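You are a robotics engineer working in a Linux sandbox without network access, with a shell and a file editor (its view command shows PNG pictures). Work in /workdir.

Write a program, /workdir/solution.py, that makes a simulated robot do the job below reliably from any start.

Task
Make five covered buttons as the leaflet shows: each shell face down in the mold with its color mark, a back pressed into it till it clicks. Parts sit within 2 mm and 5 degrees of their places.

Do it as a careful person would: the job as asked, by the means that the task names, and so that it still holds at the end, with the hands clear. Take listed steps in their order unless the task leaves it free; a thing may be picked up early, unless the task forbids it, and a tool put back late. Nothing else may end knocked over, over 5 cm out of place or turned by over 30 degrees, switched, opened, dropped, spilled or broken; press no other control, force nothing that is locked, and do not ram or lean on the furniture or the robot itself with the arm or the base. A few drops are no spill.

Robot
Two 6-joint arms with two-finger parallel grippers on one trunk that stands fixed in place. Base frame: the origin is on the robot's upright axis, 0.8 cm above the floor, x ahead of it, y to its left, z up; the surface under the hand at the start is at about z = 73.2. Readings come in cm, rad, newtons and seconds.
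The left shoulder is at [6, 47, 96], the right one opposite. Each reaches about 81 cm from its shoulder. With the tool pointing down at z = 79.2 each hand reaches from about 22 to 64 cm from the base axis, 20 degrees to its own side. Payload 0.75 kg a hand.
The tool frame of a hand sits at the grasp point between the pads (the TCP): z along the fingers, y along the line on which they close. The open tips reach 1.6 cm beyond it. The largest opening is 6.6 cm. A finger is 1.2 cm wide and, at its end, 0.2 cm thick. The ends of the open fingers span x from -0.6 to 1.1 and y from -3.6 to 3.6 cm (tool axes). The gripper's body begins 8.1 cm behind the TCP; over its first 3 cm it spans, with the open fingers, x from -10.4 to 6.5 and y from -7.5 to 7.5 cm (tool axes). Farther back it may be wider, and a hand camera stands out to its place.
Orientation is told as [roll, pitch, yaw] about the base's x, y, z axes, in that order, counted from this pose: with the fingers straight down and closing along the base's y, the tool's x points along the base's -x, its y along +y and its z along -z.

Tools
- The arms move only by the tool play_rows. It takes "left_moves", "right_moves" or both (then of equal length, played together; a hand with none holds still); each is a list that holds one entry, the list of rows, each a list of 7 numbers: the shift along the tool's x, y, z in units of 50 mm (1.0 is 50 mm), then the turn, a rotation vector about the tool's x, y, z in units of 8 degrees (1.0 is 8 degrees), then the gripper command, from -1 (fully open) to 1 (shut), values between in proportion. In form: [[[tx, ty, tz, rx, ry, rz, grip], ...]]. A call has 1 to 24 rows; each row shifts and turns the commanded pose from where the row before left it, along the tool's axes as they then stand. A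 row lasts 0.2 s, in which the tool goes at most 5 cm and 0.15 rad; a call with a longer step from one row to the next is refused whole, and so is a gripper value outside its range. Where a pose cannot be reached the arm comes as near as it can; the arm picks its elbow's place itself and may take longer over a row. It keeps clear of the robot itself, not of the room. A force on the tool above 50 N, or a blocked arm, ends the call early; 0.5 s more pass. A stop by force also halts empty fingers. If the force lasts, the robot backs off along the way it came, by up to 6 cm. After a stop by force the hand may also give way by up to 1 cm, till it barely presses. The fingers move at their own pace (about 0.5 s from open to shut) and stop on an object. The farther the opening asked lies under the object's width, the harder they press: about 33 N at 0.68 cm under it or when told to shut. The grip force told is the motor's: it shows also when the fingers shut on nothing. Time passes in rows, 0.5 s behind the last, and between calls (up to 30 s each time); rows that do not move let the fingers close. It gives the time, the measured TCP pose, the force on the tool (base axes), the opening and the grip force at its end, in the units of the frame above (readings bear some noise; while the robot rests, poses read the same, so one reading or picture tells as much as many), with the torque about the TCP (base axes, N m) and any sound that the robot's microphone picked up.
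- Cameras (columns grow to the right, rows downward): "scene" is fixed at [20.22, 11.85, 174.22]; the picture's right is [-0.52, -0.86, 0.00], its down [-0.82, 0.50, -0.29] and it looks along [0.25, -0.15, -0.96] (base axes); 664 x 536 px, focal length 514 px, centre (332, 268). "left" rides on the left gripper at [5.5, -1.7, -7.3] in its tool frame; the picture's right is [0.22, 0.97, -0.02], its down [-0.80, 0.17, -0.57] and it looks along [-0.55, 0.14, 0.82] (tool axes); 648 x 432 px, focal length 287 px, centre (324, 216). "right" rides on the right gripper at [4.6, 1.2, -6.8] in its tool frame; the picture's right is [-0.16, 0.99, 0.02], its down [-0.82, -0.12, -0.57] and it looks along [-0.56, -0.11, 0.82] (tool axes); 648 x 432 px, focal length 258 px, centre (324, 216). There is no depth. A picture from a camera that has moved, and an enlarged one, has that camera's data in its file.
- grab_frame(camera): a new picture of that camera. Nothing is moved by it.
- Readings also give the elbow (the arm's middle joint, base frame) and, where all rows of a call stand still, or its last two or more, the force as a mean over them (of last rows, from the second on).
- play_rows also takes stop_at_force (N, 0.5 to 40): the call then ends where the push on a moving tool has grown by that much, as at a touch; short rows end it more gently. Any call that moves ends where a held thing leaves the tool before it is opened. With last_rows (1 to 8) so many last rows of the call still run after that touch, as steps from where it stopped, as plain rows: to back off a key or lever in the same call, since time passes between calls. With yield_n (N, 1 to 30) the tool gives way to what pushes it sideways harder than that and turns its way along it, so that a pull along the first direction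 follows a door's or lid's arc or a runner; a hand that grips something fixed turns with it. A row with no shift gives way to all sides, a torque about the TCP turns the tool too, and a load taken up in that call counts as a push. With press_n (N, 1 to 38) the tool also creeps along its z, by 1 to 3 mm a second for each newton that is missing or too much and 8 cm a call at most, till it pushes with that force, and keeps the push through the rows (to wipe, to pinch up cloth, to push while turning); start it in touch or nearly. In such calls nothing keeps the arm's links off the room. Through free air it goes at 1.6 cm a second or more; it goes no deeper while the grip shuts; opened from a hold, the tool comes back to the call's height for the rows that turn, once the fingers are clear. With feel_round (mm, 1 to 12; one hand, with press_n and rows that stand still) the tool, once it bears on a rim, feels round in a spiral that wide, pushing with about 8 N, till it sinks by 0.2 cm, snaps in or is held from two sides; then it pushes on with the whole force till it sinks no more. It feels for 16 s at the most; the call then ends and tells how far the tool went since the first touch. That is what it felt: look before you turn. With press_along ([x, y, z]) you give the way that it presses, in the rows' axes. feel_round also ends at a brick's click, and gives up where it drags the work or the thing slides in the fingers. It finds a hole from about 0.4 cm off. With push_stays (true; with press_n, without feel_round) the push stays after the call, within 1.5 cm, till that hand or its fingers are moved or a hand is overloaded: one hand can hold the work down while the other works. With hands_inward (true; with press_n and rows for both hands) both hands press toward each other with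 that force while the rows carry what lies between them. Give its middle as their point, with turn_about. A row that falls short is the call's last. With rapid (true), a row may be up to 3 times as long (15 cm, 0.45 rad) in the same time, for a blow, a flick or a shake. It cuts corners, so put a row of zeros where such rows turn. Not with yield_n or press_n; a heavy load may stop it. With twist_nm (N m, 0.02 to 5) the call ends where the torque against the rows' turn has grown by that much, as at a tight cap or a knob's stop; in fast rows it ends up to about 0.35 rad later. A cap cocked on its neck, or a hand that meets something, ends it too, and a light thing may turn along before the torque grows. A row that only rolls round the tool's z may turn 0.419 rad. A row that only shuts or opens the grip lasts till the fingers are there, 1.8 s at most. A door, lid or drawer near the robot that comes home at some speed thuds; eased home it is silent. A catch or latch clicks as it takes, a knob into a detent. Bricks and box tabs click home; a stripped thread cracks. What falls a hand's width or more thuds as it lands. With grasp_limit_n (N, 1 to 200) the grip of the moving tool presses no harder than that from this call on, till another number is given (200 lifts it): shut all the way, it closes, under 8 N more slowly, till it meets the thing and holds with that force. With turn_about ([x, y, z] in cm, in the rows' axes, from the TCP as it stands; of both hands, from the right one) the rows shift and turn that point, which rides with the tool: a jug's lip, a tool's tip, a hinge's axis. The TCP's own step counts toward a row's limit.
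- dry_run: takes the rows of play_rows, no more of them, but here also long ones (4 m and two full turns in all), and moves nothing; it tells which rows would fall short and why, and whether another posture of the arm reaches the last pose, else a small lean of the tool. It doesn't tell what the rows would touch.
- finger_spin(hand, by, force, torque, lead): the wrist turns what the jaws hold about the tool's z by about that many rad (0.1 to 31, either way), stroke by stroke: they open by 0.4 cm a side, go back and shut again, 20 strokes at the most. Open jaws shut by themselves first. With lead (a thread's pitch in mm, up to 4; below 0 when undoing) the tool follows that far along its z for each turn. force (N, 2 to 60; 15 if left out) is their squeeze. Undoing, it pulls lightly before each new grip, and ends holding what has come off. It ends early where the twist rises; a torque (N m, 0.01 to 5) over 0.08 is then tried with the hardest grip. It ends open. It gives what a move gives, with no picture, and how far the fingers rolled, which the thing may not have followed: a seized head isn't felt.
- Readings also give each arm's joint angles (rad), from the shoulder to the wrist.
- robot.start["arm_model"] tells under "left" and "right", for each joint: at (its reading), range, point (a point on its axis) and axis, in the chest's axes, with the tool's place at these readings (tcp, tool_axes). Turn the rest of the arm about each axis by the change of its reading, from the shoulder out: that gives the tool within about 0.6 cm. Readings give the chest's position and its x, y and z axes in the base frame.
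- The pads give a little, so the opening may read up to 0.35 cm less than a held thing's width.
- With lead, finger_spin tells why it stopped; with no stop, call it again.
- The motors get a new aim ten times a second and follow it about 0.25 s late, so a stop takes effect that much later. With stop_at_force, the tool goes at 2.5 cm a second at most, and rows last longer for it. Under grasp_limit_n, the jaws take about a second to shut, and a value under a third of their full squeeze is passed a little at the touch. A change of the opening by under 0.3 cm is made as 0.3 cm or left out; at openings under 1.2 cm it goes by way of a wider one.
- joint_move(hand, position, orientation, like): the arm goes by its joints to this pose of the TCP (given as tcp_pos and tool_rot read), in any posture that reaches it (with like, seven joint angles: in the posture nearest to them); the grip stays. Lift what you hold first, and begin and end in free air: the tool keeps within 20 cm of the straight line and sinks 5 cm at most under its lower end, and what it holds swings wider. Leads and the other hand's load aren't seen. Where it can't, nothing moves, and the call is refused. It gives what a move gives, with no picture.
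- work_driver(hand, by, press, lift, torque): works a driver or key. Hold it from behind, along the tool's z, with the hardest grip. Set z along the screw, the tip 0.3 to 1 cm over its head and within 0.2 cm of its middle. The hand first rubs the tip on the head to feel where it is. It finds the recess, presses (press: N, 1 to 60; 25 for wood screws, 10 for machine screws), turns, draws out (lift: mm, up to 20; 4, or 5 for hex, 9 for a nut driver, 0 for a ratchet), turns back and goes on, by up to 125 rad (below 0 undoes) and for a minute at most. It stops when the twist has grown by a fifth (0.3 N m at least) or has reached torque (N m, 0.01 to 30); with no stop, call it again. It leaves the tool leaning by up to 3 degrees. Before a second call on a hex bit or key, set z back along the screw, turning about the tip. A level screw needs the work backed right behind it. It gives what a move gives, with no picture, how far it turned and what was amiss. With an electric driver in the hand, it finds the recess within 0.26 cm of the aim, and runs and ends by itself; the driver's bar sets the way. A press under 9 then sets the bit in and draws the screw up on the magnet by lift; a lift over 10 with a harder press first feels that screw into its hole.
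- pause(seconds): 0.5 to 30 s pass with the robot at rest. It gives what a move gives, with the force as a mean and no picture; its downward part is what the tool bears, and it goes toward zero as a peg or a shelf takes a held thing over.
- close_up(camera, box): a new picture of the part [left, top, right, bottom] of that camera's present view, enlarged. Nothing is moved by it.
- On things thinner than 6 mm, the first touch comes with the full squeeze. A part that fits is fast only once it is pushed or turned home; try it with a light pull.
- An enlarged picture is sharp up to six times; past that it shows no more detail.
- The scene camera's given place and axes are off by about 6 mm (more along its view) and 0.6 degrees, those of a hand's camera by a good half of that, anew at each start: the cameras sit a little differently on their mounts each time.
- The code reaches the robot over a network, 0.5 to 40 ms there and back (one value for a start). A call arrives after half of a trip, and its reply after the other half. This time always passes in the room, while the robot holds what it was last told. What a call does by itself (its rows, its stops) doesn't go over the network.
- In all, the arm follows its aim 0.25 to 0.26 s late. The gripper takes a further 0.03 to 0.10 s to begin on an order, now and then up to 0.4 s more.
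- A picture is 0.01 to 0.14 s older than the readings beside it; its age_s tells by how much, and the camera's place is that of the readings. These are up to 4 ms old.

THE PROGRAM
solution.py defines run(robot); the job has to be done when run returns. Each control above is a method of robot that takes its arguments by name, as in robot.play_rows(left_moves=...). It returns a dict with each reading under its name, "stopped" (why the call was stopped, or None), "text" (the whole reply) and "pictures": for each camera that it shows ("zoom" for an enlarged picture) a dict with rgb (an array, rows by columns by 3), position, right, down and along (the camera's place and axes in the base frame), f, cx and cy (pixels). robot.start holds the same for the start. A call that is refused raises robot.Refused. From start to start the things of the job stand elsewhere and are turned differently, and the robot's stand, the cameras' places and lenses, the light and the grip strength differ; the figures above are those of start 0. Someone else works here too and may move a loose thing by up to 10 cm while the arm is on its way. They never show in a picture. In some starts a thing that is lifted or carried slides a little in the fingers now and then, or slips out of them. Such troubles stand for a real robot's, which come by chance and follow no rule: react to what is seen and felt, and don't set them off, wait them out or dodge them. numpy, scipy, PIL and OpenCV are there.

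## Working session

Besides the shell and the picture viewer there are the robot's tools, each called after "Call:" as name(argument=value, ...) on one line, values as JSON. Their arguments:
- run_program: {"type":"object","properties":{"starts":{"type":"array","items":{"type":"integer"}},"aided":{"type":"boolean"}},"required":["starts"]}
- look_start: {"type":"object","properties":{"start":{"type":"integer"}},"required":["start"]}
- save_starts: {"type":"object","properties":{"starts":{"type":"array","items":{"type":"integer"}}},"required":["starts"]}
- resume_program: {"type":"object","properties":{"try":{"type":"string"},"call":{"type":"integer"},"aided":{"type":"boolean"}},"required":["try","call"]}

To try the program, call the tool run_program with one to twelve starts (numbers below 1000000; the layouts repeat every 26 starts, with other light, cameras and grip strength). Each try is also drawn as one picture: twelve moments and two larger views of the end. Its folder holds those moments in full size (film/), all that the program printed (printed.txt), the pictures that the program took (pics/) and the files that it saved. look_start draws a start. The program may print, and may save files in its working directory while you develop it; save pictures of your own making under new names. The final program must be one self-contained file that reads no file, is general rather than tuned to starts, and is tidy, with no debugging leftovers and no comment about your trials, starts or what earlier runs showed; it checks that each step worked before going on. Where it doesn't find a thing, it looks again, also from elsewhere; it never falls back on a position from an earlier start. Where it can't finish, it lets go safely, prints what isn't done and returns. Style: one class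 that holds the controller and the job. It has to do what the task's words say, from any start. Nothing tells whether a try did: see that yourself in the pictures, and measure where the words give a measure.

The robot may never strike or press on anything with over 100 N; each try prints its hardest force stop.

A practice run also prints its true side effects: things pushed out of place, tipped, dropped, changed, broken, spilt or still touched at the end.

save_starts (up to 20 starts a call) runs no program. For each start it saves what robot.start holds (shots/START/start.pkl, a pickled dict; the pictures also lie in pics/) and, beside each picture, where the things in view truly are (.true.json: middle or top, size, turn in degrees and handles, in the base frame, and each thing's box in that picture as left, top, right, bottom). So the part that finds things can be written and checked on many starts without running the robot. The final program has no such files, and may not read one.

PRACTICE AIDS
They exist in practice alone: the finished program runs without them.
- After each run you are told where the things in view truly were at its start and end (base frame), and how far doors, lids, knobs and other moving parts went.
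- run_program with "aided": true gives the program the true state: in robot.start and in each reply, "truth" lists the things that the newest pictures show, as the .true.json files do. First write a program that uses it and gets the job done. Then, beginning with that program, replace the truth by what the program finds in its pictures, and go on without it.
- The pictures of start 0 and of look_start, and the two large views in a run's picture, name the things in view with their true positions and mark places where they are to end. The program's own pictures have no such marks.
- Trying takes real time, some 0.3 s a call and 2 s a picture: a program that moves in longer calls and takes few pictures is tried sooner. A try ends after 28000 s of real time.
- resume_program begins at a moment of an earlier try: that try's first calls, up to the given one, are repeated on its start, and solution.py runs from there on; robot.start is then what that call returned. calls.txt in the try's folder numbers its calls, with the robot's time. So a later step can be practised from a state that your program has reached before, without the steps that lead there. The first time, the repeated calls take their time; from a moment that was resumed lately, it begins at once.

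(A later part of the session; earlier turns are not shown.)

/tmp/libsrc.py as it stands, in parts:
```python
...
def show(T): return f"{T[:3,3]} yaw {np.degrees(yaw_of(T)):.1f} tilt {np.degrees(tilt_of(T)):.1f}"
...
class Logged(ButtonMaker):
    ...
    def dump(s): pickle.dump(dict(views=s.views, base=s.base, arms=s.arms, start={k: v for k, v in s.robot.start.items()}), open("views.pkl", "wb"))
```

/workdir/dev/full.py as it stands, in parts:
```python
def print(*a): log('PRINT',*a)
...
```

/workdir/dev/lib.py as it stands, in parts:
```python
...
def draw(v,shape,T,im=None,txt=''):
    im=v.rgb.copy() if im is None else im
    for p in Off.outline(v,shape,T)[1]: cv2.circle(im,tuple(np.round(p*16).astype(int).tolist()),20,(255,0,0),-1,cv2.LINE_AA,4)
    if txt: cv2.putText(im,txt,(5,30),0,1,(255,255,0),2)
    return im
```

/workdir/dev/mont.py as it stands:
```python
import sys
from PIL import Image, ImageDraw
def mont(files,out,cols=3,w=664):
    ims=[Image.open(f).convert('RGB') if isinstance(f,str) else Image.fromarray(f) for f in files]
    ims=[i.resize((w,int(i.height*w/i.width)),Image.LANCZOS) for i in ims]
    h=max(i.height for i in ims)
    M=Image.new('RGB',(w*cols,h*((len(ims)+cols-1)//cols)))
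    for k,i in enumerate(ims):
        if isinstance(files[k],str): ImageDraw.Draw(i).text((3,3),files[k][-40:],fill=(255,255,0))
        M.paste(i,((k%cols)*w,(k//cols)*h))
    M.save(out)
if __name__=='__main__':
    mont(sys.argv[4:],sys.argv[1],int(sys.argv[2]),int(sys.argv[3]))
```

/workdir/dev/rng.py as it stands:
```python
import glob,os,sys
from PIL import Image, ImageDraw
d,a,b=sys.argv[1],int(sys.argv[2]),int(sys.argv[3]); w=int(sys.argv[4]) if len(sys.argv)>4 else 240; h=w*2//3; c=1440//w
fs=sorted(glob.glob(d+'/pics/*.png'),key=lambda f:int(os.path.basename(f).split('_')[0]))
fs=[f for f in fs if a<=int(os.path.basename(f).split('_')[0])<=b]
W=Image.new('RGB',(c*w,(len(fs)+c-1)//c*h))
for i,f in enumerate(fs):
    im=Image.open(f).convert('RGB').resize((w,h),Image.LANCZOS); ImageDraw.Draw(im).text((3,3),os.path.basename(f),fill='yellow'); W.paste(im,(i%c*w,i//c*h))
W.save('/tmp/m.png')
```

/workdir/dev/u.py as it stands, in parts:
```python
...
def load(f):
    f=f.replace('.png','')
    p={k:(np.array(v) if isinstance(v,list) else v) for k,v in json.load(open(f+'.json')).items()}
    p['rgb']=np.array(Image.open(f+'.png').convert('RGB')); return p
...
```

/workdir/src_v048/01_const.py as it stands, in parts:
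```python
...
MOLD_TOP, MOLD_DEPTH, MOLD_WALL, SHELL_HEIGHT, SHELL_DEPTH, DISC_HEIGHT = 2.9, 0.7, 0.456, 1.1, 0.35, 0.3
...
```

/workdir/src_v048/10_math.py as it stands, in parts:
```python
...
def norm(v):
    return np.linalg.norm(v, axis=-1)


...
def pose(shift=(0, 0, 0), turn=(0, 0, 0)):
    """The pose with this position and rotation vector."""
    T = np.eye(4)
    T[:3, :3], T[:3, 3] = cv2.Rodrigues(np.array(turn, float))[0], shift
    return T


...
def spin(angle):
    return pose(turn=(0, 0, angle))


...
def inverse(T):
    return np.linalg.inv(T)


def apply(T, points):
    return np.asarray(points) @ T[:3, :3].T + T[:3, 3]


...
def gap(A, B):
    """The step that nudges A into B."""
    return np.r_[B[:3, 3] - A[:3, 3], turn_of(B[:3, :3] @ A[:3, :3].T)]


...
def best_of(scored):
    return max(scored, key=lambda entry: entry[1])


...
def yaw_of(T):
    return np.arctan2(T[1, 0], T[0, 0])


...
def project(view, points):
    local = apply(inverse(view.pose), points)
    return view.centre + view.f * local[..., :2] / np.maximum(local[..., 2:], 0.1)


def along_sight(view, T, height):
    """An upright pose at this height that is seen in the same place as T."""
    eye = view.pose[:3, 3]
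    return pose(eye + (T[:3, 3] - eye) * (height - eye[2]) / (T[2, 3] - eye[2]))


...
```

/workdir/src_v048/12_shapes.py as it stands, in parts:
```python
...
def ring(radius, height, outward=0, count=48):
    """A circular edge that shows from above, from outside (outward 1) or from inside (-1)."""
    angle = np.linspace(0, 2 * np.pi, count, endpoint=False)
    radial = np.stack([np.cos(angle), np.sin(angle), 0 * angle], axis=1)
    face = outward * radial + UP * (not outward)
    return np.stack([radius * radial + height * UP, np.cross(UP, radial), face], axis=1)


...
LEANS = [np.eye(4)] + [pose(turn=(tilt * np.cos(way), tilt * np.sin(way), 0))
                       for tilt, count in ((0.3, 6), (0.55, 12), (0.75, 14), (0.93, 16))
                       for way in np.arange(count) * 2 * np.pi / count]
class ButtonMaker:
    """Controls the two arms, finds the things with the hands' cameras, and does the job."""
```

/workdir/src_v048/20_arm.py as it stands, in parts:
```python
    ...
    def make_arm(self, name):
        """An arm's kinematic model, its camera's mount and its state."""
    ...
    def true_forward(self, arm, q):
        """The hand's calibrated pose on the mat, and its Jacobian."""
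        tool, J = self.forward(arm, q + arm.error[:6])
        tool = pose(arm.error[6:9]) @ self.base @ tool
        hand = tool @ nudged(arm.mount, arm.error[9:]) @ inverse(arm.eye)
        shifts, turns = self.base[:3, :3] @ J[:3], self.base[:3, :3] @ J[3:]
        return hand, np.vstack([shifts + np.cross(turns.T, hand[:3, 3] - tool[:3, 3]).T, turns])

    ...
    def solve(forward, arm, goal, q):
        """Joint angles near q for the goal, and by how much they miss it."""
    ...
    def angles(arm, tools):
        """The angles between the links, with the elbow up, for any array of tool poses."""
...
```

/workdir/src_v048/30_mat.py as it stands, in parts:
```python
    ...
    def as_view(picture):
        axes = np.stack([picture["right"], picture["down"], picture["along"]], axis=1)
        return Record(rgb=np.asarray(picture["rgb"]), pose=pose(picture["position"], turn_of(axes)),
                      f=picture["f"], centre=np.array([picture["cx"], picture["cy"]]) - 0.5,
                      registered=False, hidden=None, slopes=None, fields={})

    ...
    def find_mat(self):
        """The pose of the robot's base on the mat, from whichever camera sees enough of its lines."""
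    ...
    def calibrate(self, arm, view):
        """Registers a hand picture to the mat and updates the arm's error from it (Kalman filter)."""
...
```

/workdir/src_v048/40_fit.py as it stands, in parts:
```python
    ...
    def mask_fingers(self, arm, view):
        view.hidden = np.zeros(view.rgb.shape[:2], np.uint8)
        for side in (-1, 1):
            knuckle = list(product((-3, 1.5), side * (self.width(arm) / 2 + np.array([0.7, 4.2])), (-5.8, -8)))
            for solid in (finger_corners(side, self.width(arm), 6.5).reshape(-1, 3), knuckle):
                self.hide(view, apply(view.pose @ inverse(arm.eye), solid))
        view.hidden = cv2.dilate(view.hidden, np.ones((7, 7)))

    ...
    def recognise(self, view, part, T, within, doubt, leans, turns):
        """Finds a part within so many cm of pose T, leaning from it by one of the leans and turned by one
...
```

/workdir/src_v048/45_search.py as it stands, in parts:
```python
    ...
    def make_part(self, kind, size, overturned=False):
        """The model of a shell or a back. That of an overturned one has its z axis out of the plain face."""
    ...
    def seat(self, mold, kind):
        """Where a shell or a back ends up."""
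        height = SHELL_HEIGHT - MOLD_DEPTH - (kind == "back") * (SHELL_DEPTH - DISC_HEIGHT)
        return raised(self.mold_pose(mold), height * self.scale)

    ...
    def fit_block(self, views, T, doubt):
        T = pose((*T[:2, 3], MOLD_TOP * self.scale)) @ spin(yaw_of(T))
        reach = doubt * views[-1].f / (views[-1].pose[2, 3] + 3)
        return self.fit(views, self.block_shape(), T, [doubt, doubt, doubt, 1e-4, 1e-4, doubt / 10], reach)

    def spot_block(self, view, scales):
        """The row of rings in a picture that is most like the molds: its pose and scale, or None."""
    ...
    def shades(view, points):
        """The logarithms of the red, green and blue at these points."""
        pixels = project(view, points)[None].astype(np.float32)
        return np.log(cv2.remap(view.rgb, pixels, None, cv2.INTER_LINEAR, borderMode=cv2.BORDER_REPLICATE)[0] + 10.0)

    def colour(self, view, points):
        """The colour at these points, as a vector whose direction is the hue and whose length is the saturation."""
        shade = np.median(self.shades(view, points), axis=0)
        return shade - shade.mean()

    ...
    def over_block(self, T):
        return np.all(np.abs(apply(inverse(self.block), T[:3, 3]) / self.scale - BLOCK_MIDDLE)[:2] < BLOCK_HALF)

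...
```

View /tmp/m1.png

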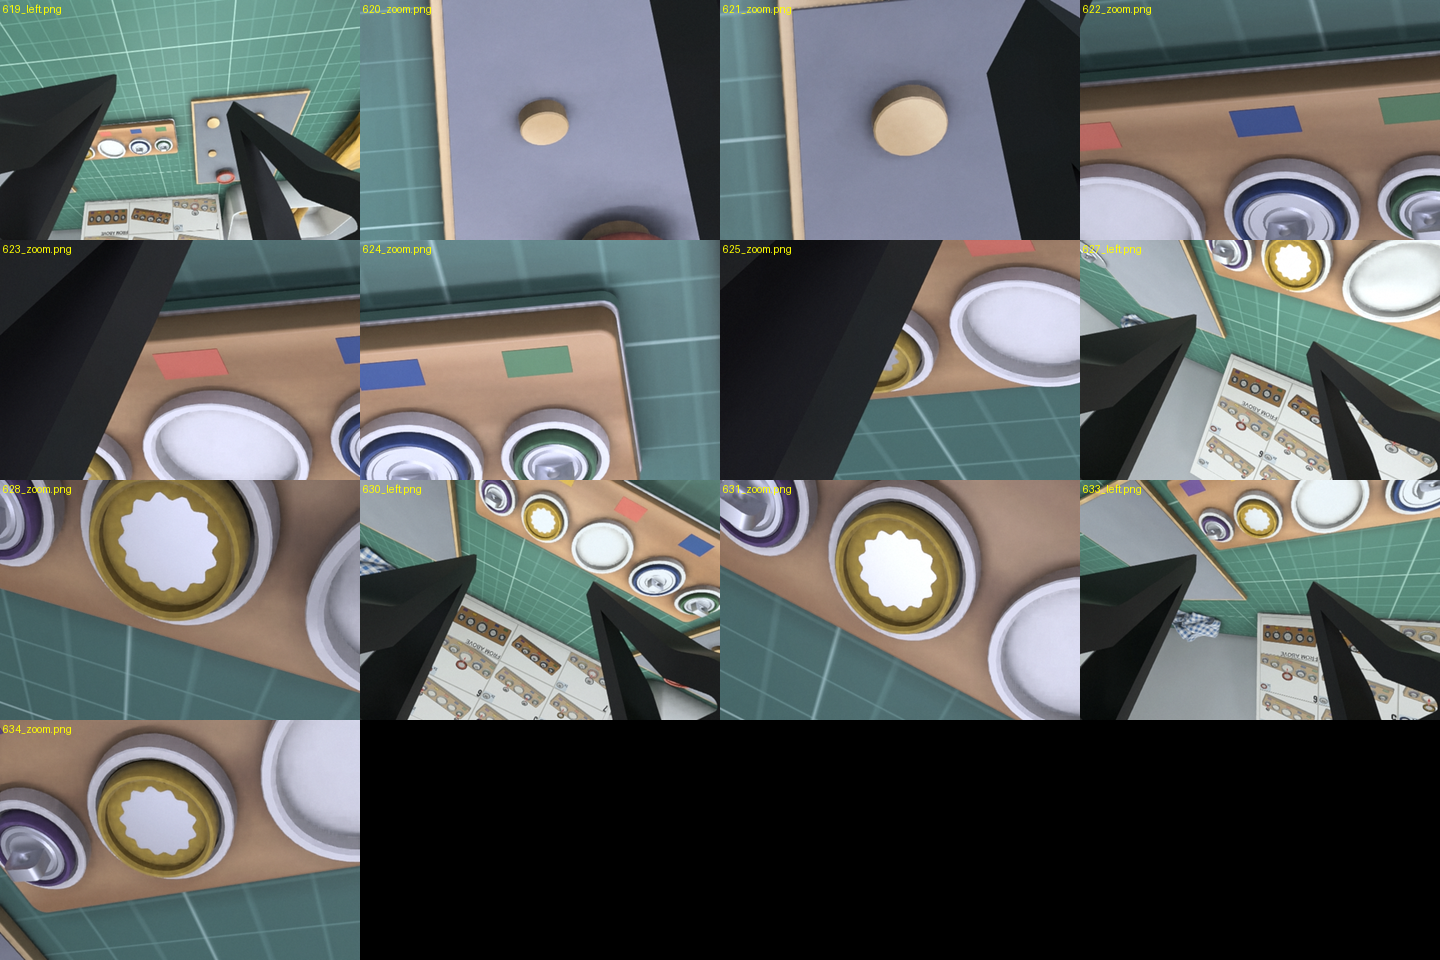

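View /tmp/m.png

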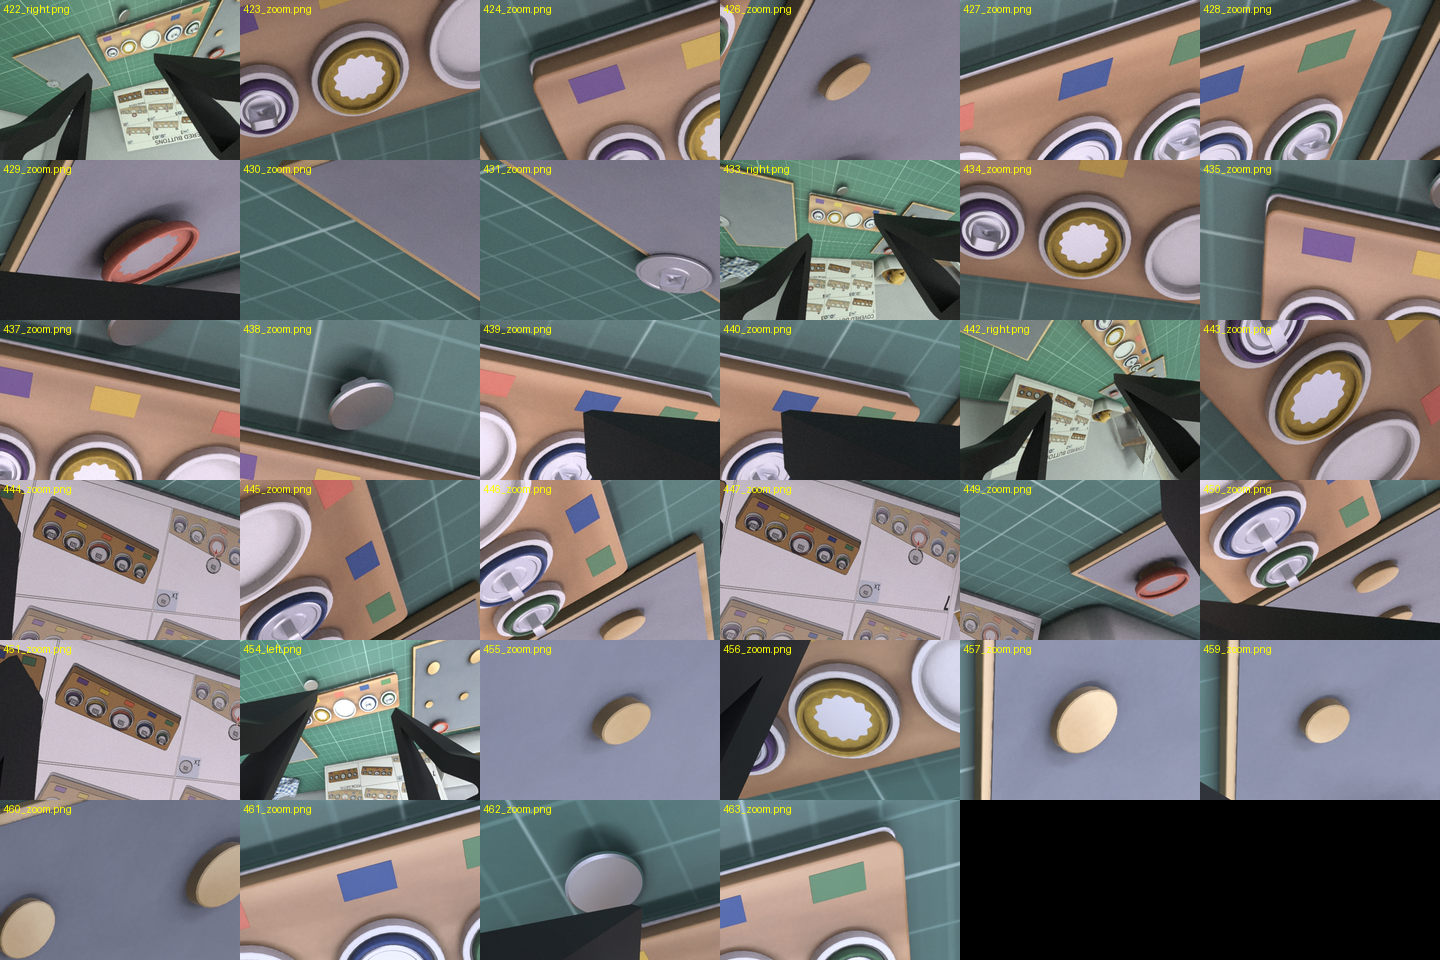

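Call:
save_starts(starts=[249])

```text
shots/249: start.pkl, pics/000_scene.true.json, pics/000_right.true.json, pics/000_left.true.json
```

```bash
cd /workdir && cat dev/lib.py && cat dev/full.py && cat dev/tail.py && cat dev/inject.py && cat dev/s.sh && cat dev/ed.py && ls dev
```

```text
import sys, glob, pickle, json, os
sys.path.insert(0,'/workdir/dev')
from mont import mont
from PIL import Image
_src=''.join(open(f).read() for f in sorted(glob.glob('/workdir/src/*.py')))+open('/workdir/dev/tail.py').read()
_n=__name__; __name__='lib'
open('/tmp/libsrc.py','w').write(_src)
exec(compile(_src,'/tmp/libsrc.py','exec'))
def load_run(d):
    D=pickle.load(open(d+'/views.pkl','rb')); V={}
    files=sorted(f for f in glob.glob(d+'/pics/*.png') if not os.path.basename(f).startswith('000'))
    files.sort(key=lambda f:int(os.path.basename(f).split('_')[0]))
    assert len(files)>=len(D['views']),(len(files),len(D['views']))
    for (n,v),f in zip(sorted(D['views'].items()),files):
        V[n]=Record(**v,file=f,n=n)
    return D,V
def pic(v):
    v.rgb=np.array(Image.open(v.file).convert('RGB'))
    v.hidden=None; v.slopes=None; v.fields={}
    return v
class Off(ButtonMaker):
    def __init__(s,scale=1.): s.random=np.random.default_rng(0); s.scale=scale
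    def width(s,arm): return arm.width
def masked(v):
    pic(v)
    if v.arm!='scene': Off().mask_fingers(v,v)
    return v
def draw(v,shape,T,im=None,txt=''):
    im=v.rgb.copy() if im is None else im
    for p in Off.outline(v,shape,T)[1]: cv2.circle(im,tuple(np.round(p*16).astype(int).tolist()),20,(255,0,0),-1,cv2.LINE_AA,4)
    if txt: cv2.putText(im,txt,(5,30),0,1,(255,255,0),2)
    return im
def print(*a): log('PRINT',*a)
def fmt(x):
    if isinstance(x,np.ndarray): return show(x) if x.shape==(4,4) else str(x) if x.size<7 else '#'
    if isinstance(x,Record):
        d=vars(x)
        if 'kind' in d: return x.size+' '+x.kind
        if 'side' in d: return x.name
        if 'along' in d: return f'mold{x.along}'
        if 'rgb' in d: return f'v{d.get("n")}'
        if 'before' in d: return f'plan({x.arm.name} {x.cost:.1f} w{x.width:.1f} pitch{np.degrees(np.arcsin(-x.after[2,0])):.0f} skew{np.degrees(norm(gap(x.before,x.after)[3:])):.0f} z{x.after[2,3]:.2f} rest={bool(d.get("rest"))})'
        return '.'
    if callable(x): return ''
    if isinstance(x,(tuple,list)): return '('+' '.join(map(fmt,x))+')' if len(x)<5 else '*'
    return f'{x:.2f}' if isinstance(x,(float,np.floating)) else str(x)
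class Full(Logged):
    st=None; steps=[]
    def near(b,part,T):
        c=[t for t in b.robot.truth or [] if 'button '+part.kind in t['name']]
        if not c or T is None: return ''
        t=min(c,key=lambda t:norm(apply(b.base,t['centre'])[:2]-T[:2,3])); return f"true {apply(b.base,t['centre'])[:2]} d{t['size'][0]} yaw {t['yaw']+np.degrees(yaw_of(b.base)):.0f} tilt {t['tilt']}"
    def recognise(b,view,part,T,within,doubt,leans,turns):
        r=super().recognise(view,part,T,within,doubt,leans,turns)
        if getattr(b,'quiet',None) is not None and part.body is part.shape: b.quiet.append(r[1]); return r
        b.views[view.n].setdefault('rec',[]).append((part.kind,part.size,T,within,doubt,len(leans),r,b.scale))
        log('    rec',fmt(view),fmt(part),len(leans),fmt(r),b.near(part,r[0]) if r[1]>.35 else ''); return r
    def stays(b,arm,shape,T):
        r=super().stays(arm,shape,T); log('    stays',b.robot.n,r,'block' if arm.load else 'part',b.lastfit[1],gap(T,b.lastfit[0])[:3]); return r
    def fit(b,*a):
        b.lastfit=super().fit(*a); return b.lastfit
    def colour(b,*a):
        r=super().colour(*a); log('    colour',r); return r
    def settle(b,arm,hand,*a):
        n=b.robot.n; b.st=[(b.joints(arm),arm.aim,gap(hand,b.hand(arm))[:3],b.true_forward(arm,b.joints(arm))[1][:3])]; b.steps.append((n,a,b.st)); r=super().settle(arm,hand,*a); b.st=None; log('    settle',b.robot.n,b.robot.n-n,gap(hand,b.hand(arm))[:3],'Fz',b.reading[arm.name+'_contact_force'][2]); return r
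    def grip(b,arm,*a):
        r=super().grip(arm,*a); log('    grip',b.robot.n,b.width(arm),b.reading[arm.name+'_gripper_force']); return r
    def measure_load(b,arm,*a):
        b.quiet=[]; r=super().measure_load(arm,*a); g=gap(arm.load.planned,arm.load.held); p=arm.load.part; T=b.hand(arm)@inverse(arm.load.held)
        b.views[b.robot.n]['rec']=[(p.kind,p.size,p.pose,.9,.3,1,(T,max(b.quiet)),b.scale)]
        log('    held',b.robot.n,r,np.array(b.quiet),g[:3],np.round(np.degrees(g[3:])),show(T),b.near(p,T)); b.quiet=None; return r
    def play(b,arm,*a,**k):
        r=super().play(arm,*a,**k)
        if b.st: b.st.append((b.joints(arm),arm.aim))
        if getattr(b,'goal',None) is not None and b.reading[arm.name+'_contact_force'][2]>5: log('      press',b.robot.n,gap(b.goal,b.hand(arm))[:3],b.reading[arm.name+'_contact_force'])
        return r
    def bring_over(b,*a):
        b.goal=None; b.goal=super().bring_over(*a); return b.goal
    def let_go(b,*a):
        b.goal=None; return super().let_go(*a)
    def install(b,arm,mold):
        p=arm.load.part; super().install(arm,mold); log('  SEATED',fmt(p),fmt(mold),show(inverse(b.seat(mold,p.kind))@p.pose))
def wrap(name,pre):
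    def f(b,*a,**k):
        if pre: log(f'{name} n={b.robot.n} t={b.reading["t"]:.0f} cpu={time.process_time():.0f}',*map(fmt,a))
        r=getattr(ButtonMaker,name)(b,*a,**k)
        if not pre: log('   ',name,b.robot.n,*[fmt(x) for x in a if not isinstance(x,np.ndarray)],'->',fmt(r))
        return r
    setattr(Full,name,f)
for n in 'complete take set_down press_back seat_shell scan find_block refind_block straighten'.split(): wrap(n,1)
for n in 'route fit_block spot_block calibrate_fingers'.split(): wrap(n,0)
def run(robot):
    b=Full(robot)
    try: b.attempt(b.work); b.finish()
    except Exception: log(traceback.format_exc())
    log('END',f'{b.scale:.4f}',[t['size'] for t in robot.start.get('truth') or [] if t['name']=='mold block'],[(bool(m.shell),bool(m.back)) for m in b.molds]); b.dump(); pickle.dump(b.steps,open('steps.pkl','wb'))


import pickle, time, traceback
np.set_printoptions(precision=2, suppress=True, linewidth=170)
_f = open("log.txt", "w") if __name__ != "lib" else None
def log(*a):
    if _f is None: return print(*a)
    _f.write(" ".join(f"{x:.2f}" if isinstance(x, (float, np.floating)) else str(x) for x in a) + "\n"); _f.flush()
def ori(p, yaw=0, pitch=0, roll=0):
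    return pose(p) @ spin(np.radians(yaw)) @ pose(turn=(0, -np.radians(pitch), 0)) @ pose(turn=(np.radians(roll), 0, 0)) @ DOWN
def show(T): return f"{T[:3,3]} yaw {np.degrees(yaw_of(T)):.1f} tilt {np.degrees(tilt_of(T)):.1f}"
class Tap:
    def __init__(s, robot): s._r = robot; s.n = 0; s.start = robot.start; s.Refused = robot.Refused; s.truth = robot.start.get("truth")
    def __getattr__(s, name):
        def f(**k):
            r = getattr(s._r, name)(**k); s.n += 1
            s.truth = r.get("truth", s.truth)
            extra = [l for l in r["text"].split("\n") if name == "play_rows" and l.split(":")[0] not in s.start and "allow" not in l and "mean force" not in l and "stops so far" not in l]
            if r["stopped"] or extra: log("  !! call", s.n, r["stopped"], [e for e in extra if e != r["stopped"]])
            return r
        return f
class Logged(ButtonMaker):
    def __init__(s, robot):
        s.views = {}
        super().__init__(Tap(robot))
    def keep(s, arm, v):
        v.n = s.robot.n
        s.views[v.n] = dict(pose=v.pose.copy(), f=v.f, centre=v.centre, arm=arm.name, width=s.width(arm), eye=arm.eye.copy(), truth=s.robot.truth)
    def look(s, arm):
        pred = s.hand(arm) @ arm.eye
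        v = super().look(arm); v.sure = v.registered; s.keep(arm, v); g = gap(pred, v.pose)
        if not v.sure or norm(g[:3]) > .12: log("  look", v.n, arm.name, "sure", v.sure, g[:3], np.degrees(g[3:]))
        return v
    def zoom(s, arm, wide, c, r):
        v = super().zoom(arm, wide, c, r)
        s.keep(arm, v)
        return v
    def dump(s): pickle.dump(dict(views=s.views, base=s.base, arms=s.arms, start={k: v for k, v in s.robot.start.items()}), open("views.pkl", "wb"))
DROP, SHIFT = 0.3, 0.0
class Faulty(Full):
    fuse=None; drops=0
    def take(b,part,mold):
        r=super().take(part,mold)
        b.fuse=int(b.rng.integers(1,26)) if b.rng.random()<DROP else None
        return r
    def play(b,arm,aims,rest=1):
        aims=list(aims)
        if arm.load and b.fuse is not None and arm.opening==0 and not b.clicked_now():
            if b.fuse<len(aims):
                k=b.fuse; b.fuse=None; real=b.robot._r; 
                class R:
                    def play_rows(s,**kw):
                        for rows in kw.values():
                            for row in rows[0][k:]: row[6]=1-2*min(arm.load.width+1.0,6.6)/6.6
                        return real.play_rows(**kw)
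                b.robot._r=R(); super().play(arm,aims[:k+2],1); b.robot._r=real
                super().play(arm,[arm.aim],2)
                log('PRINT DROP',b.robot.n,f'z{b.hand(arm)[2,3]:.1f}'); b.reading['stopped']='x'
                return False
            b.fuse-=len(aims)+2
            b.fuse=max(b.fuse,0)
        return super().play(arm,aims,rest)
    def clicked_now(b): return getattr(b,'goal',None) is not None
    def bring_over(b,arm,mold):
        if b.rng.random()<SHIFT:
            a,d=b.rng.uniform(0,6.28),b.rng.uniform(2,9); t=b.rng.uniform(-.3,.3); old=b.block
            b.block=nudged(b.block,np.array([d*np.cos(a),d*np.sin(a),0,0,0,t]))
            try: b.release_pose(arm,b.seat_goal(mold,arm.load.part.kind)); log('PRINT SHIFT',b.robot.n,f'{d:.0f}')
            except Mishap: b.block=old
        return super().bring_over(arm,mold)
def run(robot):
    b=Faulty(robot); b.rng=np.random.default_rng(int(abs(robot.start['left_tcp_pos'][0])*1000))
    try: b.attempt(b.work); b.finish()
    except Exception: log(traceback.format_exc())
    log('END',[(bool(m.shell),bool(m.back)) for m in b.molds]); b.dump()
cd /workdir; python3 dev/sum.py "$@" | python3 -c "
import sys,re
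s=sys.stdin.read()
s=re.sub(r'\(True, True\),? ?','T',s); s=re.sub(r'(scan (\? )*){3,}',lambda m:'scan*%d '%m[0].count('scan'),s)
s=re.sub(r'\[the \w+ arm did not get there: x\] ','',s); s=re.sub(r'\[Not done[^]]*\] ?','',s); s=s.replace('slipped out of the fingers','slipped'); s=re.sub(r'\[an? (small|medium|large) (back|shell) ','[',s)
s=re.sub(r'((?:scan\S* )?\[[^]]*\] )\1+',r'\1... ',s); print(s)"
def sub(f,a,b):
    f='/workdir/'+f; s=open(f).read(); assert s.count(a)==1,(f,a,s.count(a)); open(f,'w').write(s.replace(a,b))
def between(f,a,b,new):
    f='/workdir/'+f; s=open(f).read(); i=s.index(a); j=s.index(b,i+1) if b else len(s); open(f,'w').write(s[:i]+new+s[j:])
base0.py
base1.py
build.sh
dead.py
dv.py
ed.py
exp1.py
exp2.py
exp3.py
exp4.py
exp5.py
exp6.py
fing.py
fing2.py
flip.py
full.py
geo.py
grid.py
inject.py
kin.py
lab.py
lib.py
loc5.py
mont.py
over.py
peek.py
presses.py
res224.py
rng.py
s.sh
seg.sh
short.py
steps.py
stub.py
sum.py
survey.py
t1.py
t2.py
t3.py
t4.py
t5.py
t6.py
t_224.py
t_224b.py
t_blk.py
t_blk2.py
t_blk3.py
t_cal.py
t_cal2.py
t_cal3.py
t_cal4.py
t_cand.py
t_cand2.py
t_cand3.py
t_dome.py
t_dome2.py
t_dome3.py
t_dome4.py
t_far.py
t_held.py
t_ink.py
t_over.py
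t_over2.py
t_trunk.py
tail.py
trunk.py
u.py
v1.py
v2.py
v3.py
v4.py
```

```bash
cd /workdir/dev && cat > t_249.py <<'E'
from lib import *
RUN='/workdir/runs/049_start249'
class O(ButtonMaker):
    def joints(b,arm,tool=None):
        if tool is None: return arm.zero
        q=b.angles(arm,tool)+arm.zero-b.angles(arm,arm.tool); return b.solve(b.forward,arm,tool,q)[0]
    def width(b,arm): return 6.6
num=lambda f:int(os.path.basename(f).split('_')[0])
fs=sorted(glob.glob(RUN+'/pics/*.png'),key=num)
def raw(f):
    j=json.load(open(f[:-3]+'json')); j['rgb']=np.array(Image.open(f).convert('RGB')); return ButtonMaker.as_view(j)
b=O(Record(start=pickle.load(open('/workdir/shots/249/start.pkl','rb'))))
b.base=b.find_mat(); b.arms=[b.make_arm('left'),b.make_arm('right')]
if __name__=='__main__':
    P={}; arm=None
    for f in fs:
        if num(f)==0 or num(f)>760: continue
        v=raw(f)
        if 'zoom' not in f:
            arm=b.arms['right' in f]; b.calibrate(arm,v)
        else: v.pose=b.true_forward(arm,b.joints(arm,v.pose@inverse(arm.mount)))[0]@arm.eye
        P[num(f)]=(f,arm.name,v.pose,v.registered)
    pickle.dump((P,b.arms),open('/tmp/p249.pkl','wb'))
    print([(n,p[3]) for n,p in P.items() if 'zoom' not in p[0] and not p[3]],[a.error[6:9] for a in b.arms])
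E
time python3 t_249.py; python3 -c "
import json
for t in json.load(open('/workdir/shots/249/pics/000_scene.true.json')):
    print(t) if isinstance(t,dict) and 'block' in t['name'] else 0"
```

```text
[] [array([0.42, 0.65, 0.46]), array([-0.8 ,  0.83,  0.4 ])]
real	0m9.395s
user	0m9.139s
sys	0m0.156s
```

```bash
cd /workdir/dev && cat > t_249b.py <<'E'
from t_249 import *
P,b.arms=pickle.load(open('/tmp/p249.pkl','rb'))
def view(n):
    f,a,T,_=P[n]; v=raw(f); v.pose=T; b.mask_fingers(b.arms[a=='right'],v); v.n=n; return v
v=view(433); b.block,b.scale=b.spot_block(v,[.93,1,1.07]); T=b.block; eye=v.pose[:3,3]
for doubt in (.5,.3,.2,.1):
    T,share=best_of(b.fit_block([v],T,doubt) for _ in range(3)); g=eye[2]/(eye[2]-T[2,3]+MOLD_TOP*b.scale); T,b.scale=pose((g-1)*(T[:3,3]-eye))@T,b.scale*g
b.block=b.home=T
true=pose(apply(b.base,(49.4-56.2,-1.8-4.1,0))*(1,1,0)-b.base[:3,3]*(1,1,0)+T[:3,3]*(1,1,0)+(0,0,1.1))
b.disturbed=True; b.last_seen=None; b.missing=lambda k:['medium']
if __name__=='__main__':
  print(show(T),b.scale,show(true)); ims=[]
  for n in P:
    if n<415 or 'zoom' not in P[n][0]: continue
    v=view(n); c=project(v,true[:3,3])
    if norm(c-(324,216))>130: continue
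    part=b.make_part('back','medium',True); part.pose,share=b.recognise(v,part,true,1.5,1.,LEANS,part.turns)
    face=apply(part.pose,np.vstack([ring(k*part.radius,0)[:,0] for k in (.2,.4,.7)]))
    print(n,'over',b.over_block(along_sight(v,true,MOLD_TOP)),'share %.2f'%share,show(part.pose),'mottle %.3f colour %.3f'%(b.shades(v,face).std(axis=0).max(),norm(b.colour(v,face))))
    ims.append(draw(v,part.shape,part.pose,txt=str(n)))
  mont(ims[:12],'/tmp/m.png',4,340)
E
time python3 t_249b.py
```

```text
[55.69 -0.    2.7 ] yaw 0.3 tilt 0.0 0.9318447928134521 [48.48 -5.38  1.1 ] yaw 0.0 tilt 0.0
438 over False share 0.60 [48.84 -5.27  1.05] yaw -0.4 tilt 35.5 mottle 0.056 colour 0.037
462 over False share 0.62 [48.81 -5.29  1.08] yaw -4.9 tilt 36.1 mottle 0.074 colour 0.036
579 over False share 0.57 [48.82 -5.29  1.12] yaw -4.8 tilt 35.8 mottle 0.058 colour 0.032
606 over False share 0.56 [48.82 -5.32  1.04] yaw -5.0 tilt 36.0 mottle 0.435 colour 0.037
651 over False share 0.57 [48.82 -5.28  1.11] yaw -6.4 tilt 35.8 mottle 0.059 colour 0.035
673 over False share 0.61 [48.82 -5.29  1.07] yaw -10.0 tilt 36.1 mottle 0.084 colour 0.037
698 over False share 0.29 [48.59 -5.5   1.32] yaw 0.1 tilt 4.9 mottle 0.363 colour 0.043
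real	0m7.896s
user	0m8.658s
sys	0m0.140s
```

View /tmp/m.png

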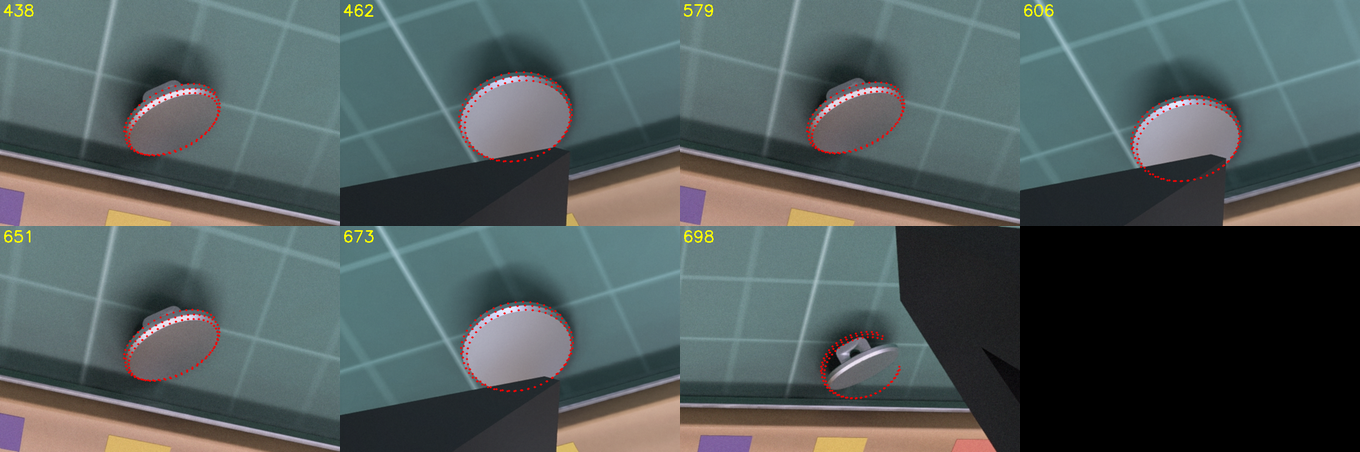

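```bash
cd /workdir/dev && cat t_over.py t_over2.py; ls -d ../runs/*/views.pkl | sed 's/.*runs.//; s/.views.pkl//' | tr '\n' ' '; nproc; df -h /workdir | tail -1
cat > t_249c.py <<'E'
from t_249b import *
for n in P:
    if 'zoom' not in P[n][0] or n>470: continue
    v=view(n)
    for m in (b.molds[0],b.molds[4]):
        S=b.seat(m,'back')@spin(np.pi/2); c=project(v,S[:3,3])
        if np.any(np.abs(c-(324,216))>(290,170)): continue
        part=b.make_part('back','small'); T,share=b.recognise(v,part,S,1.,.3,LEANS[:1],[0])  if 0 else b.recognise(v,part,S,1.,.3,LEANS[:1],part.turns)
        if share>.5: print(n,m.along,'%.2f'%share,gap(S,T)[:3],'yaw %.1f'%((np.degrees(yaw_of(inverse(S)@T))+90)%180-90))
E
time python3 t_249c.py
```

```text
from over import *
ims=[]
for d in sorted(glob.glob('../runs/031_*')):
    D,o=overturned(d); sc=[t['size'][0] for t in D['start']['truth'] if t['name']=='mold block'][0]/28.05; b=Off(sc); seen={}
    for k,n,px,t in o:
        v=D['V'][n]
        if v.f<400 or norm(px-(324,216))>120: continue
        key=(t['name'],round(t['centre'][0]/2),round(t['centre'][1]/2))
        if any(norm(v.pose[:3,3]-e)<3 for e in seen.setdefault(key,[])): continue
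        seen[key].append(v.pose[:3,3]); masked(v)
        c=apply(D['base'],t['centre']); c[2]=.6
        if 'shell' in t['name']:
            r=t['size'][0]/2; r=sc*min(SHELL_RADIUS.values(),key=lambda x:abs(x*sc-r)); sh=np.vstack([ring(r,0),ring(r,0)]); leans=LEANS[:1]
        else:
            r=1.15; sh=placed(np.vstack([ring(r-.085,0),ring(r,-.085),ring(r,-.25,1)]),scale=sc); leans=LEANS; c[2]=1
        p=Record(rings=sh,shape=sh,body=sh,detail=sh)
        T,s=b.recognise(v,p,pose(c),1.5,1.0,leans,[0])
        pts=apply(T,np.vstack([ring(x*r,0)[:,0] for x in (.2,.4,.6,.75)])); smp=cv2.remap(v.rgb,project(v,pts)[None].astype(np.float32),None,cv2.INTER_LINEAR)[0].mean(1)
        view=np.degrees(np.arccos(unit(v.pose[:3,3]-T[:3,3])@T[:3,2]))
        print(d[-2:],n,t['name'][-5:],180-t['tilt'],f'view {view:.0f}',T[:3,3]-c*(1,1,0),f'tilt {np.degrees(tilt_of(T)):.0f} share {s:.2f} plain {np.std(np.log(smp+10)):.3f}')
        ims.append(cv2.resize(draw(v,sh,T,txt=f'{n} {s:.2f}')[:,:540],(250,200),interpolation=cv2.INTER_AREA))
ims=ims[:24]
while len(ims)%6: ims.append(0*ims[0])
Image.fromarray(np.vstack([np.hstack(ims[i:i+6]) for i in range(0,len(ims),6)])).save('/tmp/m.png')
from lib import *
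for d in sys.argv[1:]:
    D,V=load_run(d); marks=[]
    for l in open(d+'/log.txt'):
        if 'colour' in l and len(marks)<6: marks.append(np.array(l.split('[')[1].split(']')[0].split(),float))
    done=[]; cnt=0
    for n,v in V.items():
        if not getattr(v,'rec',None) or v.rec[0][4]!=1.0 or max(r[6][1] for r in v.rec)>SURE: continue
        kind,_,T,*_,sc=v.rec[0]
        if any(k==kind and norm(e-v.pose[:3,3])<3 and apart(T,t)<1 for k,e,t in done): continue
        done.append((kind,v.pose[:3,3],T)); masked(v); b=Off(sc); cnt+=1
        true=[t for t in v.truth if 'button '+kind in t['name'] and t['tilt']>60 and norm(apply(D['base'],t['centre'])[:2]-T[:2,3])<3]
        for size in SHELL_RADIUS:
            b.molds=[Record(size=s,mark=m,shell=None) for s,m in zip(('large','medium','small','small','medium'),marks)] if marks[0][0]>.7 else [Record(size=s,mark=m,shell=None) for s,m in zip(('small','medium','large','large','medium','small'),marks)]
            p=b.make_part(kind,size,True); p.pose,s=b.recognise(v,p,T,1.5,1.0,LEANS if kind=='back' else LEANS[:1],p.turns)
            if s>.6:
                p.colour=b.colour(v,apply(p.pose,ring(p.radius-.2,-.05)[:,0])); ok=b.has_plain_face(v,p)
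                if ok or true: print(d[-2:],n,p.name,show(p.pose),f'{s:.2f}',ok,'TRUE' if true else 'false',f'{max(m.mark@p.colour for m in b.molds if m.size==size):.2f}')
        v.rgb=v.slopes=v.fields=v.hidden=None
    print(d,cnt)
008_start29 010_start55 011_start55 012_start55 013_start16 013_start21 013_start22 013_start23 013_start24 013_start26 013_start3 013_start7 014_start55 015_start55 016_start55 017_start55 018_start55 019_start52 019_start59 019_start68 019_start74 019_start75 019_start76 020_start55 021_start47 021_start52 021_start59 021_start68 021_start75 021_start76 022_start0 022_start29 022_start3 022_start59 022_start68 022_start8 027_start105 027_start117 027_start15 027_start17 027_start19 027_start21 029_start19 029_start2 029_start21 029_start29 029_start4 029_start5 029_start6 029_start9 030_start10 030_start11 030_start12 030_start14 030_start18 030_start20 030_start25 030_start48 031_start27 031_start39 031_start49 031_start50 032_start37 032_start38 033_start37 033_start38 034_start37 034_start38 035_start27 035_start39 035_start49 035_start50 037_start209 037_start215 037_start217 039_start21 039_start215 039_start217 039_start47 040_start13 040_start16 040_start33 040_start59 040_start7 040_start73 040_start85 040_start99 042_start224 043_start224 044_start224 045_start224 046_start12 046_start15 046_start16 047_start0 047_start14 047_start20 047_start23 047_start3 047_start9 2
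/dev/vda        252G   14G   68G  17% /
222 11.2 0.83 [0.07 0.04 0.07] yaw 0.1
268 -11.2 0.76 [-0.16 -0.03  0.06] yaw -0.2
288 11.2 0.74 [ 0.   -0.    0.08] yaw 1.8
322 -11.2 0.67 [-0.12  0.02  0.03] yaw -0.1
323 -11.2 0.69 [-0.11  0.    0.02] yaw -0.1
338 -11.2 0.72 [-0.14  0.    0.04] yaw 0.0
423 -11.2 0.76 [-0.13  0.07  0.07] yaw -8.0
427 11.2 0.67 [ 0.02 -0.07  0.06] yaw 0.2
434 -11.2 0.67 [-0.1   0.07  0.05] yaw -8.3
446 11.2 0.67 [ 0.07 -0.09  0.06] yaw 0.1
450 11.2 0.67 [ 0.07 -0.11  0.07] yaw 0.1
real	0m11.350s
user	0m21.451s
sys	0m0.128s
```

```bash
cd /workdir && python3 dev/rng.py runs/049_start249 336 423 240; sed -n '335,423p' runs/049_start249/calls.txt | tr '\n' ';' | sed 's/ s play_rows/p/g; s/ s grab_frame/G/g; s/ s close_up/Z/g'
```

```text
335 341.2p;336 341.2G;337 341.3Z;338 342.6p;339 342.6G;340 343.4p;341 344.4p;342 345.1p;343 346.2p;344 347.4p;345 348.1p;346 349.4p;347 350.6p;348 353.0p;349 353.0G;350 353.1Z;351 353.2Z;352 354.4p;353 354.4G;354 355.4p;355 356.1p;356 356.9p;357 357.6p;358 358.7p;359 359.6p;360 360.6p;361 361.5p;362 363.0p;363 363.8p;364 364.9p;365 365.6p;366 367.1p;367 367.1G;368 367.1Z;369 373.5p;370 376.7p;371 377.6p;372 377.6G;373 377.7Z;374 379.0p;375 379.0G;376 379.8p;377 380.7p;378 381.5p;379 382.7p;380 384.0p;381 385.2p;382 388.9p;383 390.7p;384 390.7G;385 392.1Z;386 396.1Z;387 397.9Z;388 400.7Z;389 401.7Z;390 402.8Z;391 407.6Z;392 409.5Z;393 412.8p;394 412.8G;395 414.2Z;396 418.2Z;397 419.9Z;398 421.2Z;399 425.4Z;400 426.3Z;401 429.4p;402 429.4G;403 430.8Z;404 434.7Z;405 438.7Z;406 439.7Z;407 440.7Z;408 443.7Z;409 445.8Z;410 446.8Z;411 453.4p;412 456.1p;413 456.1G;414 457.6Z;415 462.0Z;416 466.0Z;417 469.9Z;418 474.2Z;419 477.8Z;420 479.5Z;421 483.3Z;422 487.3p;423 487.3G;
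```

View /tmp/m.png

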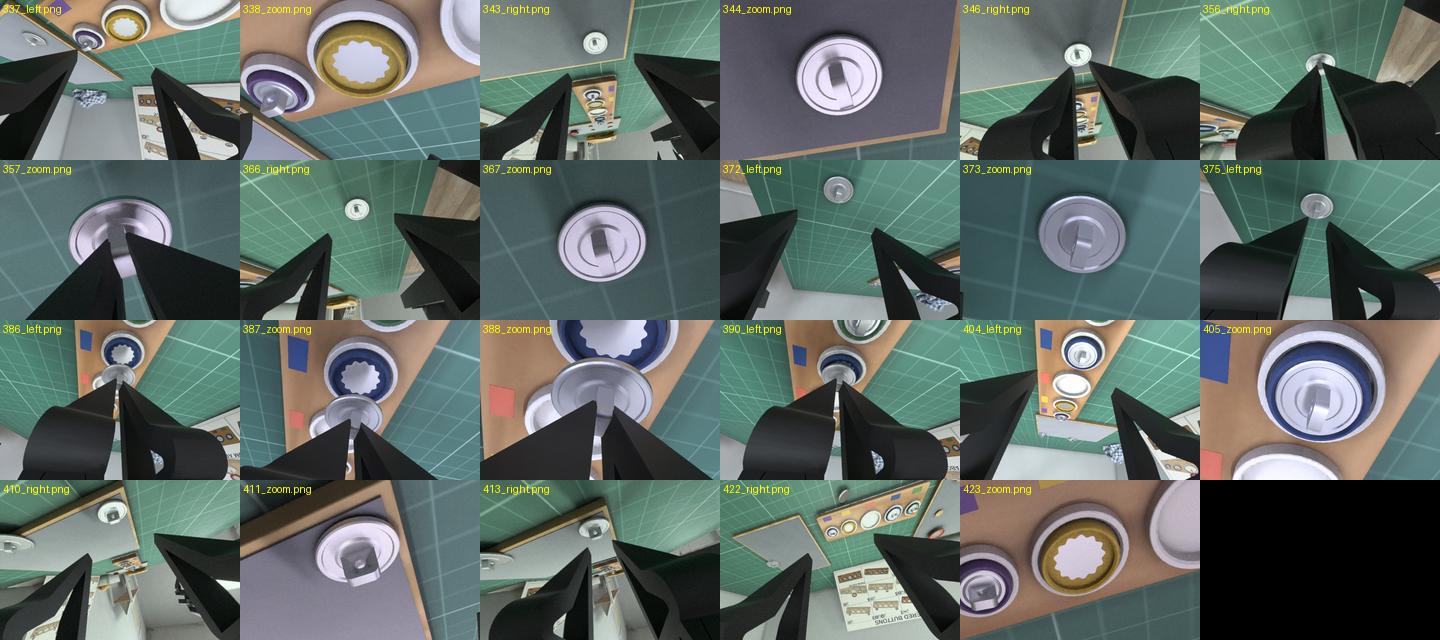

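```bash
cd /workdir && cat > solution.py <<'E'
def run(robot):
    s = robot.start
    for k in ("t", "stopped", "right_tcp_pos", "right_tool_rot", "right_contact_force", "right_gripper_width"):
        print(k, s.get(k))
    print([l for l in s["text"].split("\n") if "heard" in l])
E
```

```text
(no output)
```

Call:
resume_program(try="049_start249", call=382)

```text
start 249: the program ran to its end; ended at 389 s after 0 calls; force stops 0; side effects: none; picture: runs/051_start249/film.png
truly, at the start (base frame, cm): mold block middle [55.4, 4.1, 74.9], turned -86.0 degrees; button shell middle [59.1, 32.8, 75.7], turned -86.0 degrees; button shell middle [50.9, 24.1, 75.7], turned -86.0 degrees; button shell middle [68.0, 28.7, 75.7], turned -86.0 degrees; button shell middle [50.5, 32.9, 75.7], turned -91.0 degrees; button shell middle [59.7, 24.8, 75.7], turned -86.0 degrees; small button back middle [48.5, -14.4, 74.1], turned 166.0 degrees; medium button back middle [54.3, -29.4, 75.1], turned 178.0 degrees; large button back middle [66.0, -30.2, 75.1], turned 56.0 degrees; medium button back middle [55.8, -16.0, 75.1], turned -76.0 degrees; small button back middle [53.4, -25.6, 75.1], turned 134.0 degrees; shell board middle [58.8, 31.0, 74.4], turned -86.0 degrees
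truly, at the end (base frame, cm): mold block middle [55.4, 4.1, 74.9], turned -86.0 degrees; button shell middle [55.3, 14.6, 76.1], turned -102.0 degrees; button shell middle [55.7, 9.9, 76.1], turned -96.0 degrees; button shell middle [68.0, 28.7, 75.7], turned -86.0 degrees; button shell middle [56.6, -1.6, 76.1], turned 144.0 degrees; button shell middle [56.9, -6.1, 76.1], turned -125.0 degrees; small button back middle [55.3, 14.6, 76.9], turned -85.0 degrees; medium button back middle [49.4, -1.8, 74.2], turned 130.0 degrees; large button back middle [66.0, -30.2, 75.1], turned 56.0 degrees; medium button back middle [55.7, 9.9, 76.9], turned -86.0 degrees; small button back middle [56.9, -6.1, 76.9], turned 87.0 degrees; backs board middle [63.9, -21.2, 74.0], turned -86.0 degrees; shell board middle [58.8, 31.0, 74.4], turned -86.0 degrees; button leaflet middle [89.8, 9.3, 86.1], turned -87.0 degrees; folded yellow t-shirt middle [55.1, 59.8, 76.6], turned -84.0 degrees; folded yellow t-shirt middle [56.0, 60.3, 74.5], turned -87.0 degrees
t 388.9
stopped stopped in row 14 (right hand): the held thing left the tool; the commanded pose is now the measured one
right_tcp_pos [56.35, -3.58, 83.83]
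right_tool_rot [0.007, -0.651, 0.108]
right_contact_force [4.9, 5.4, -0.2]
right_gripper_width 0.0
[]
```

```bash
cd /workdir && cat src/*.py > solution.py && cmp solution.py solution_v048.py && echo restored
```

```text
restored
```

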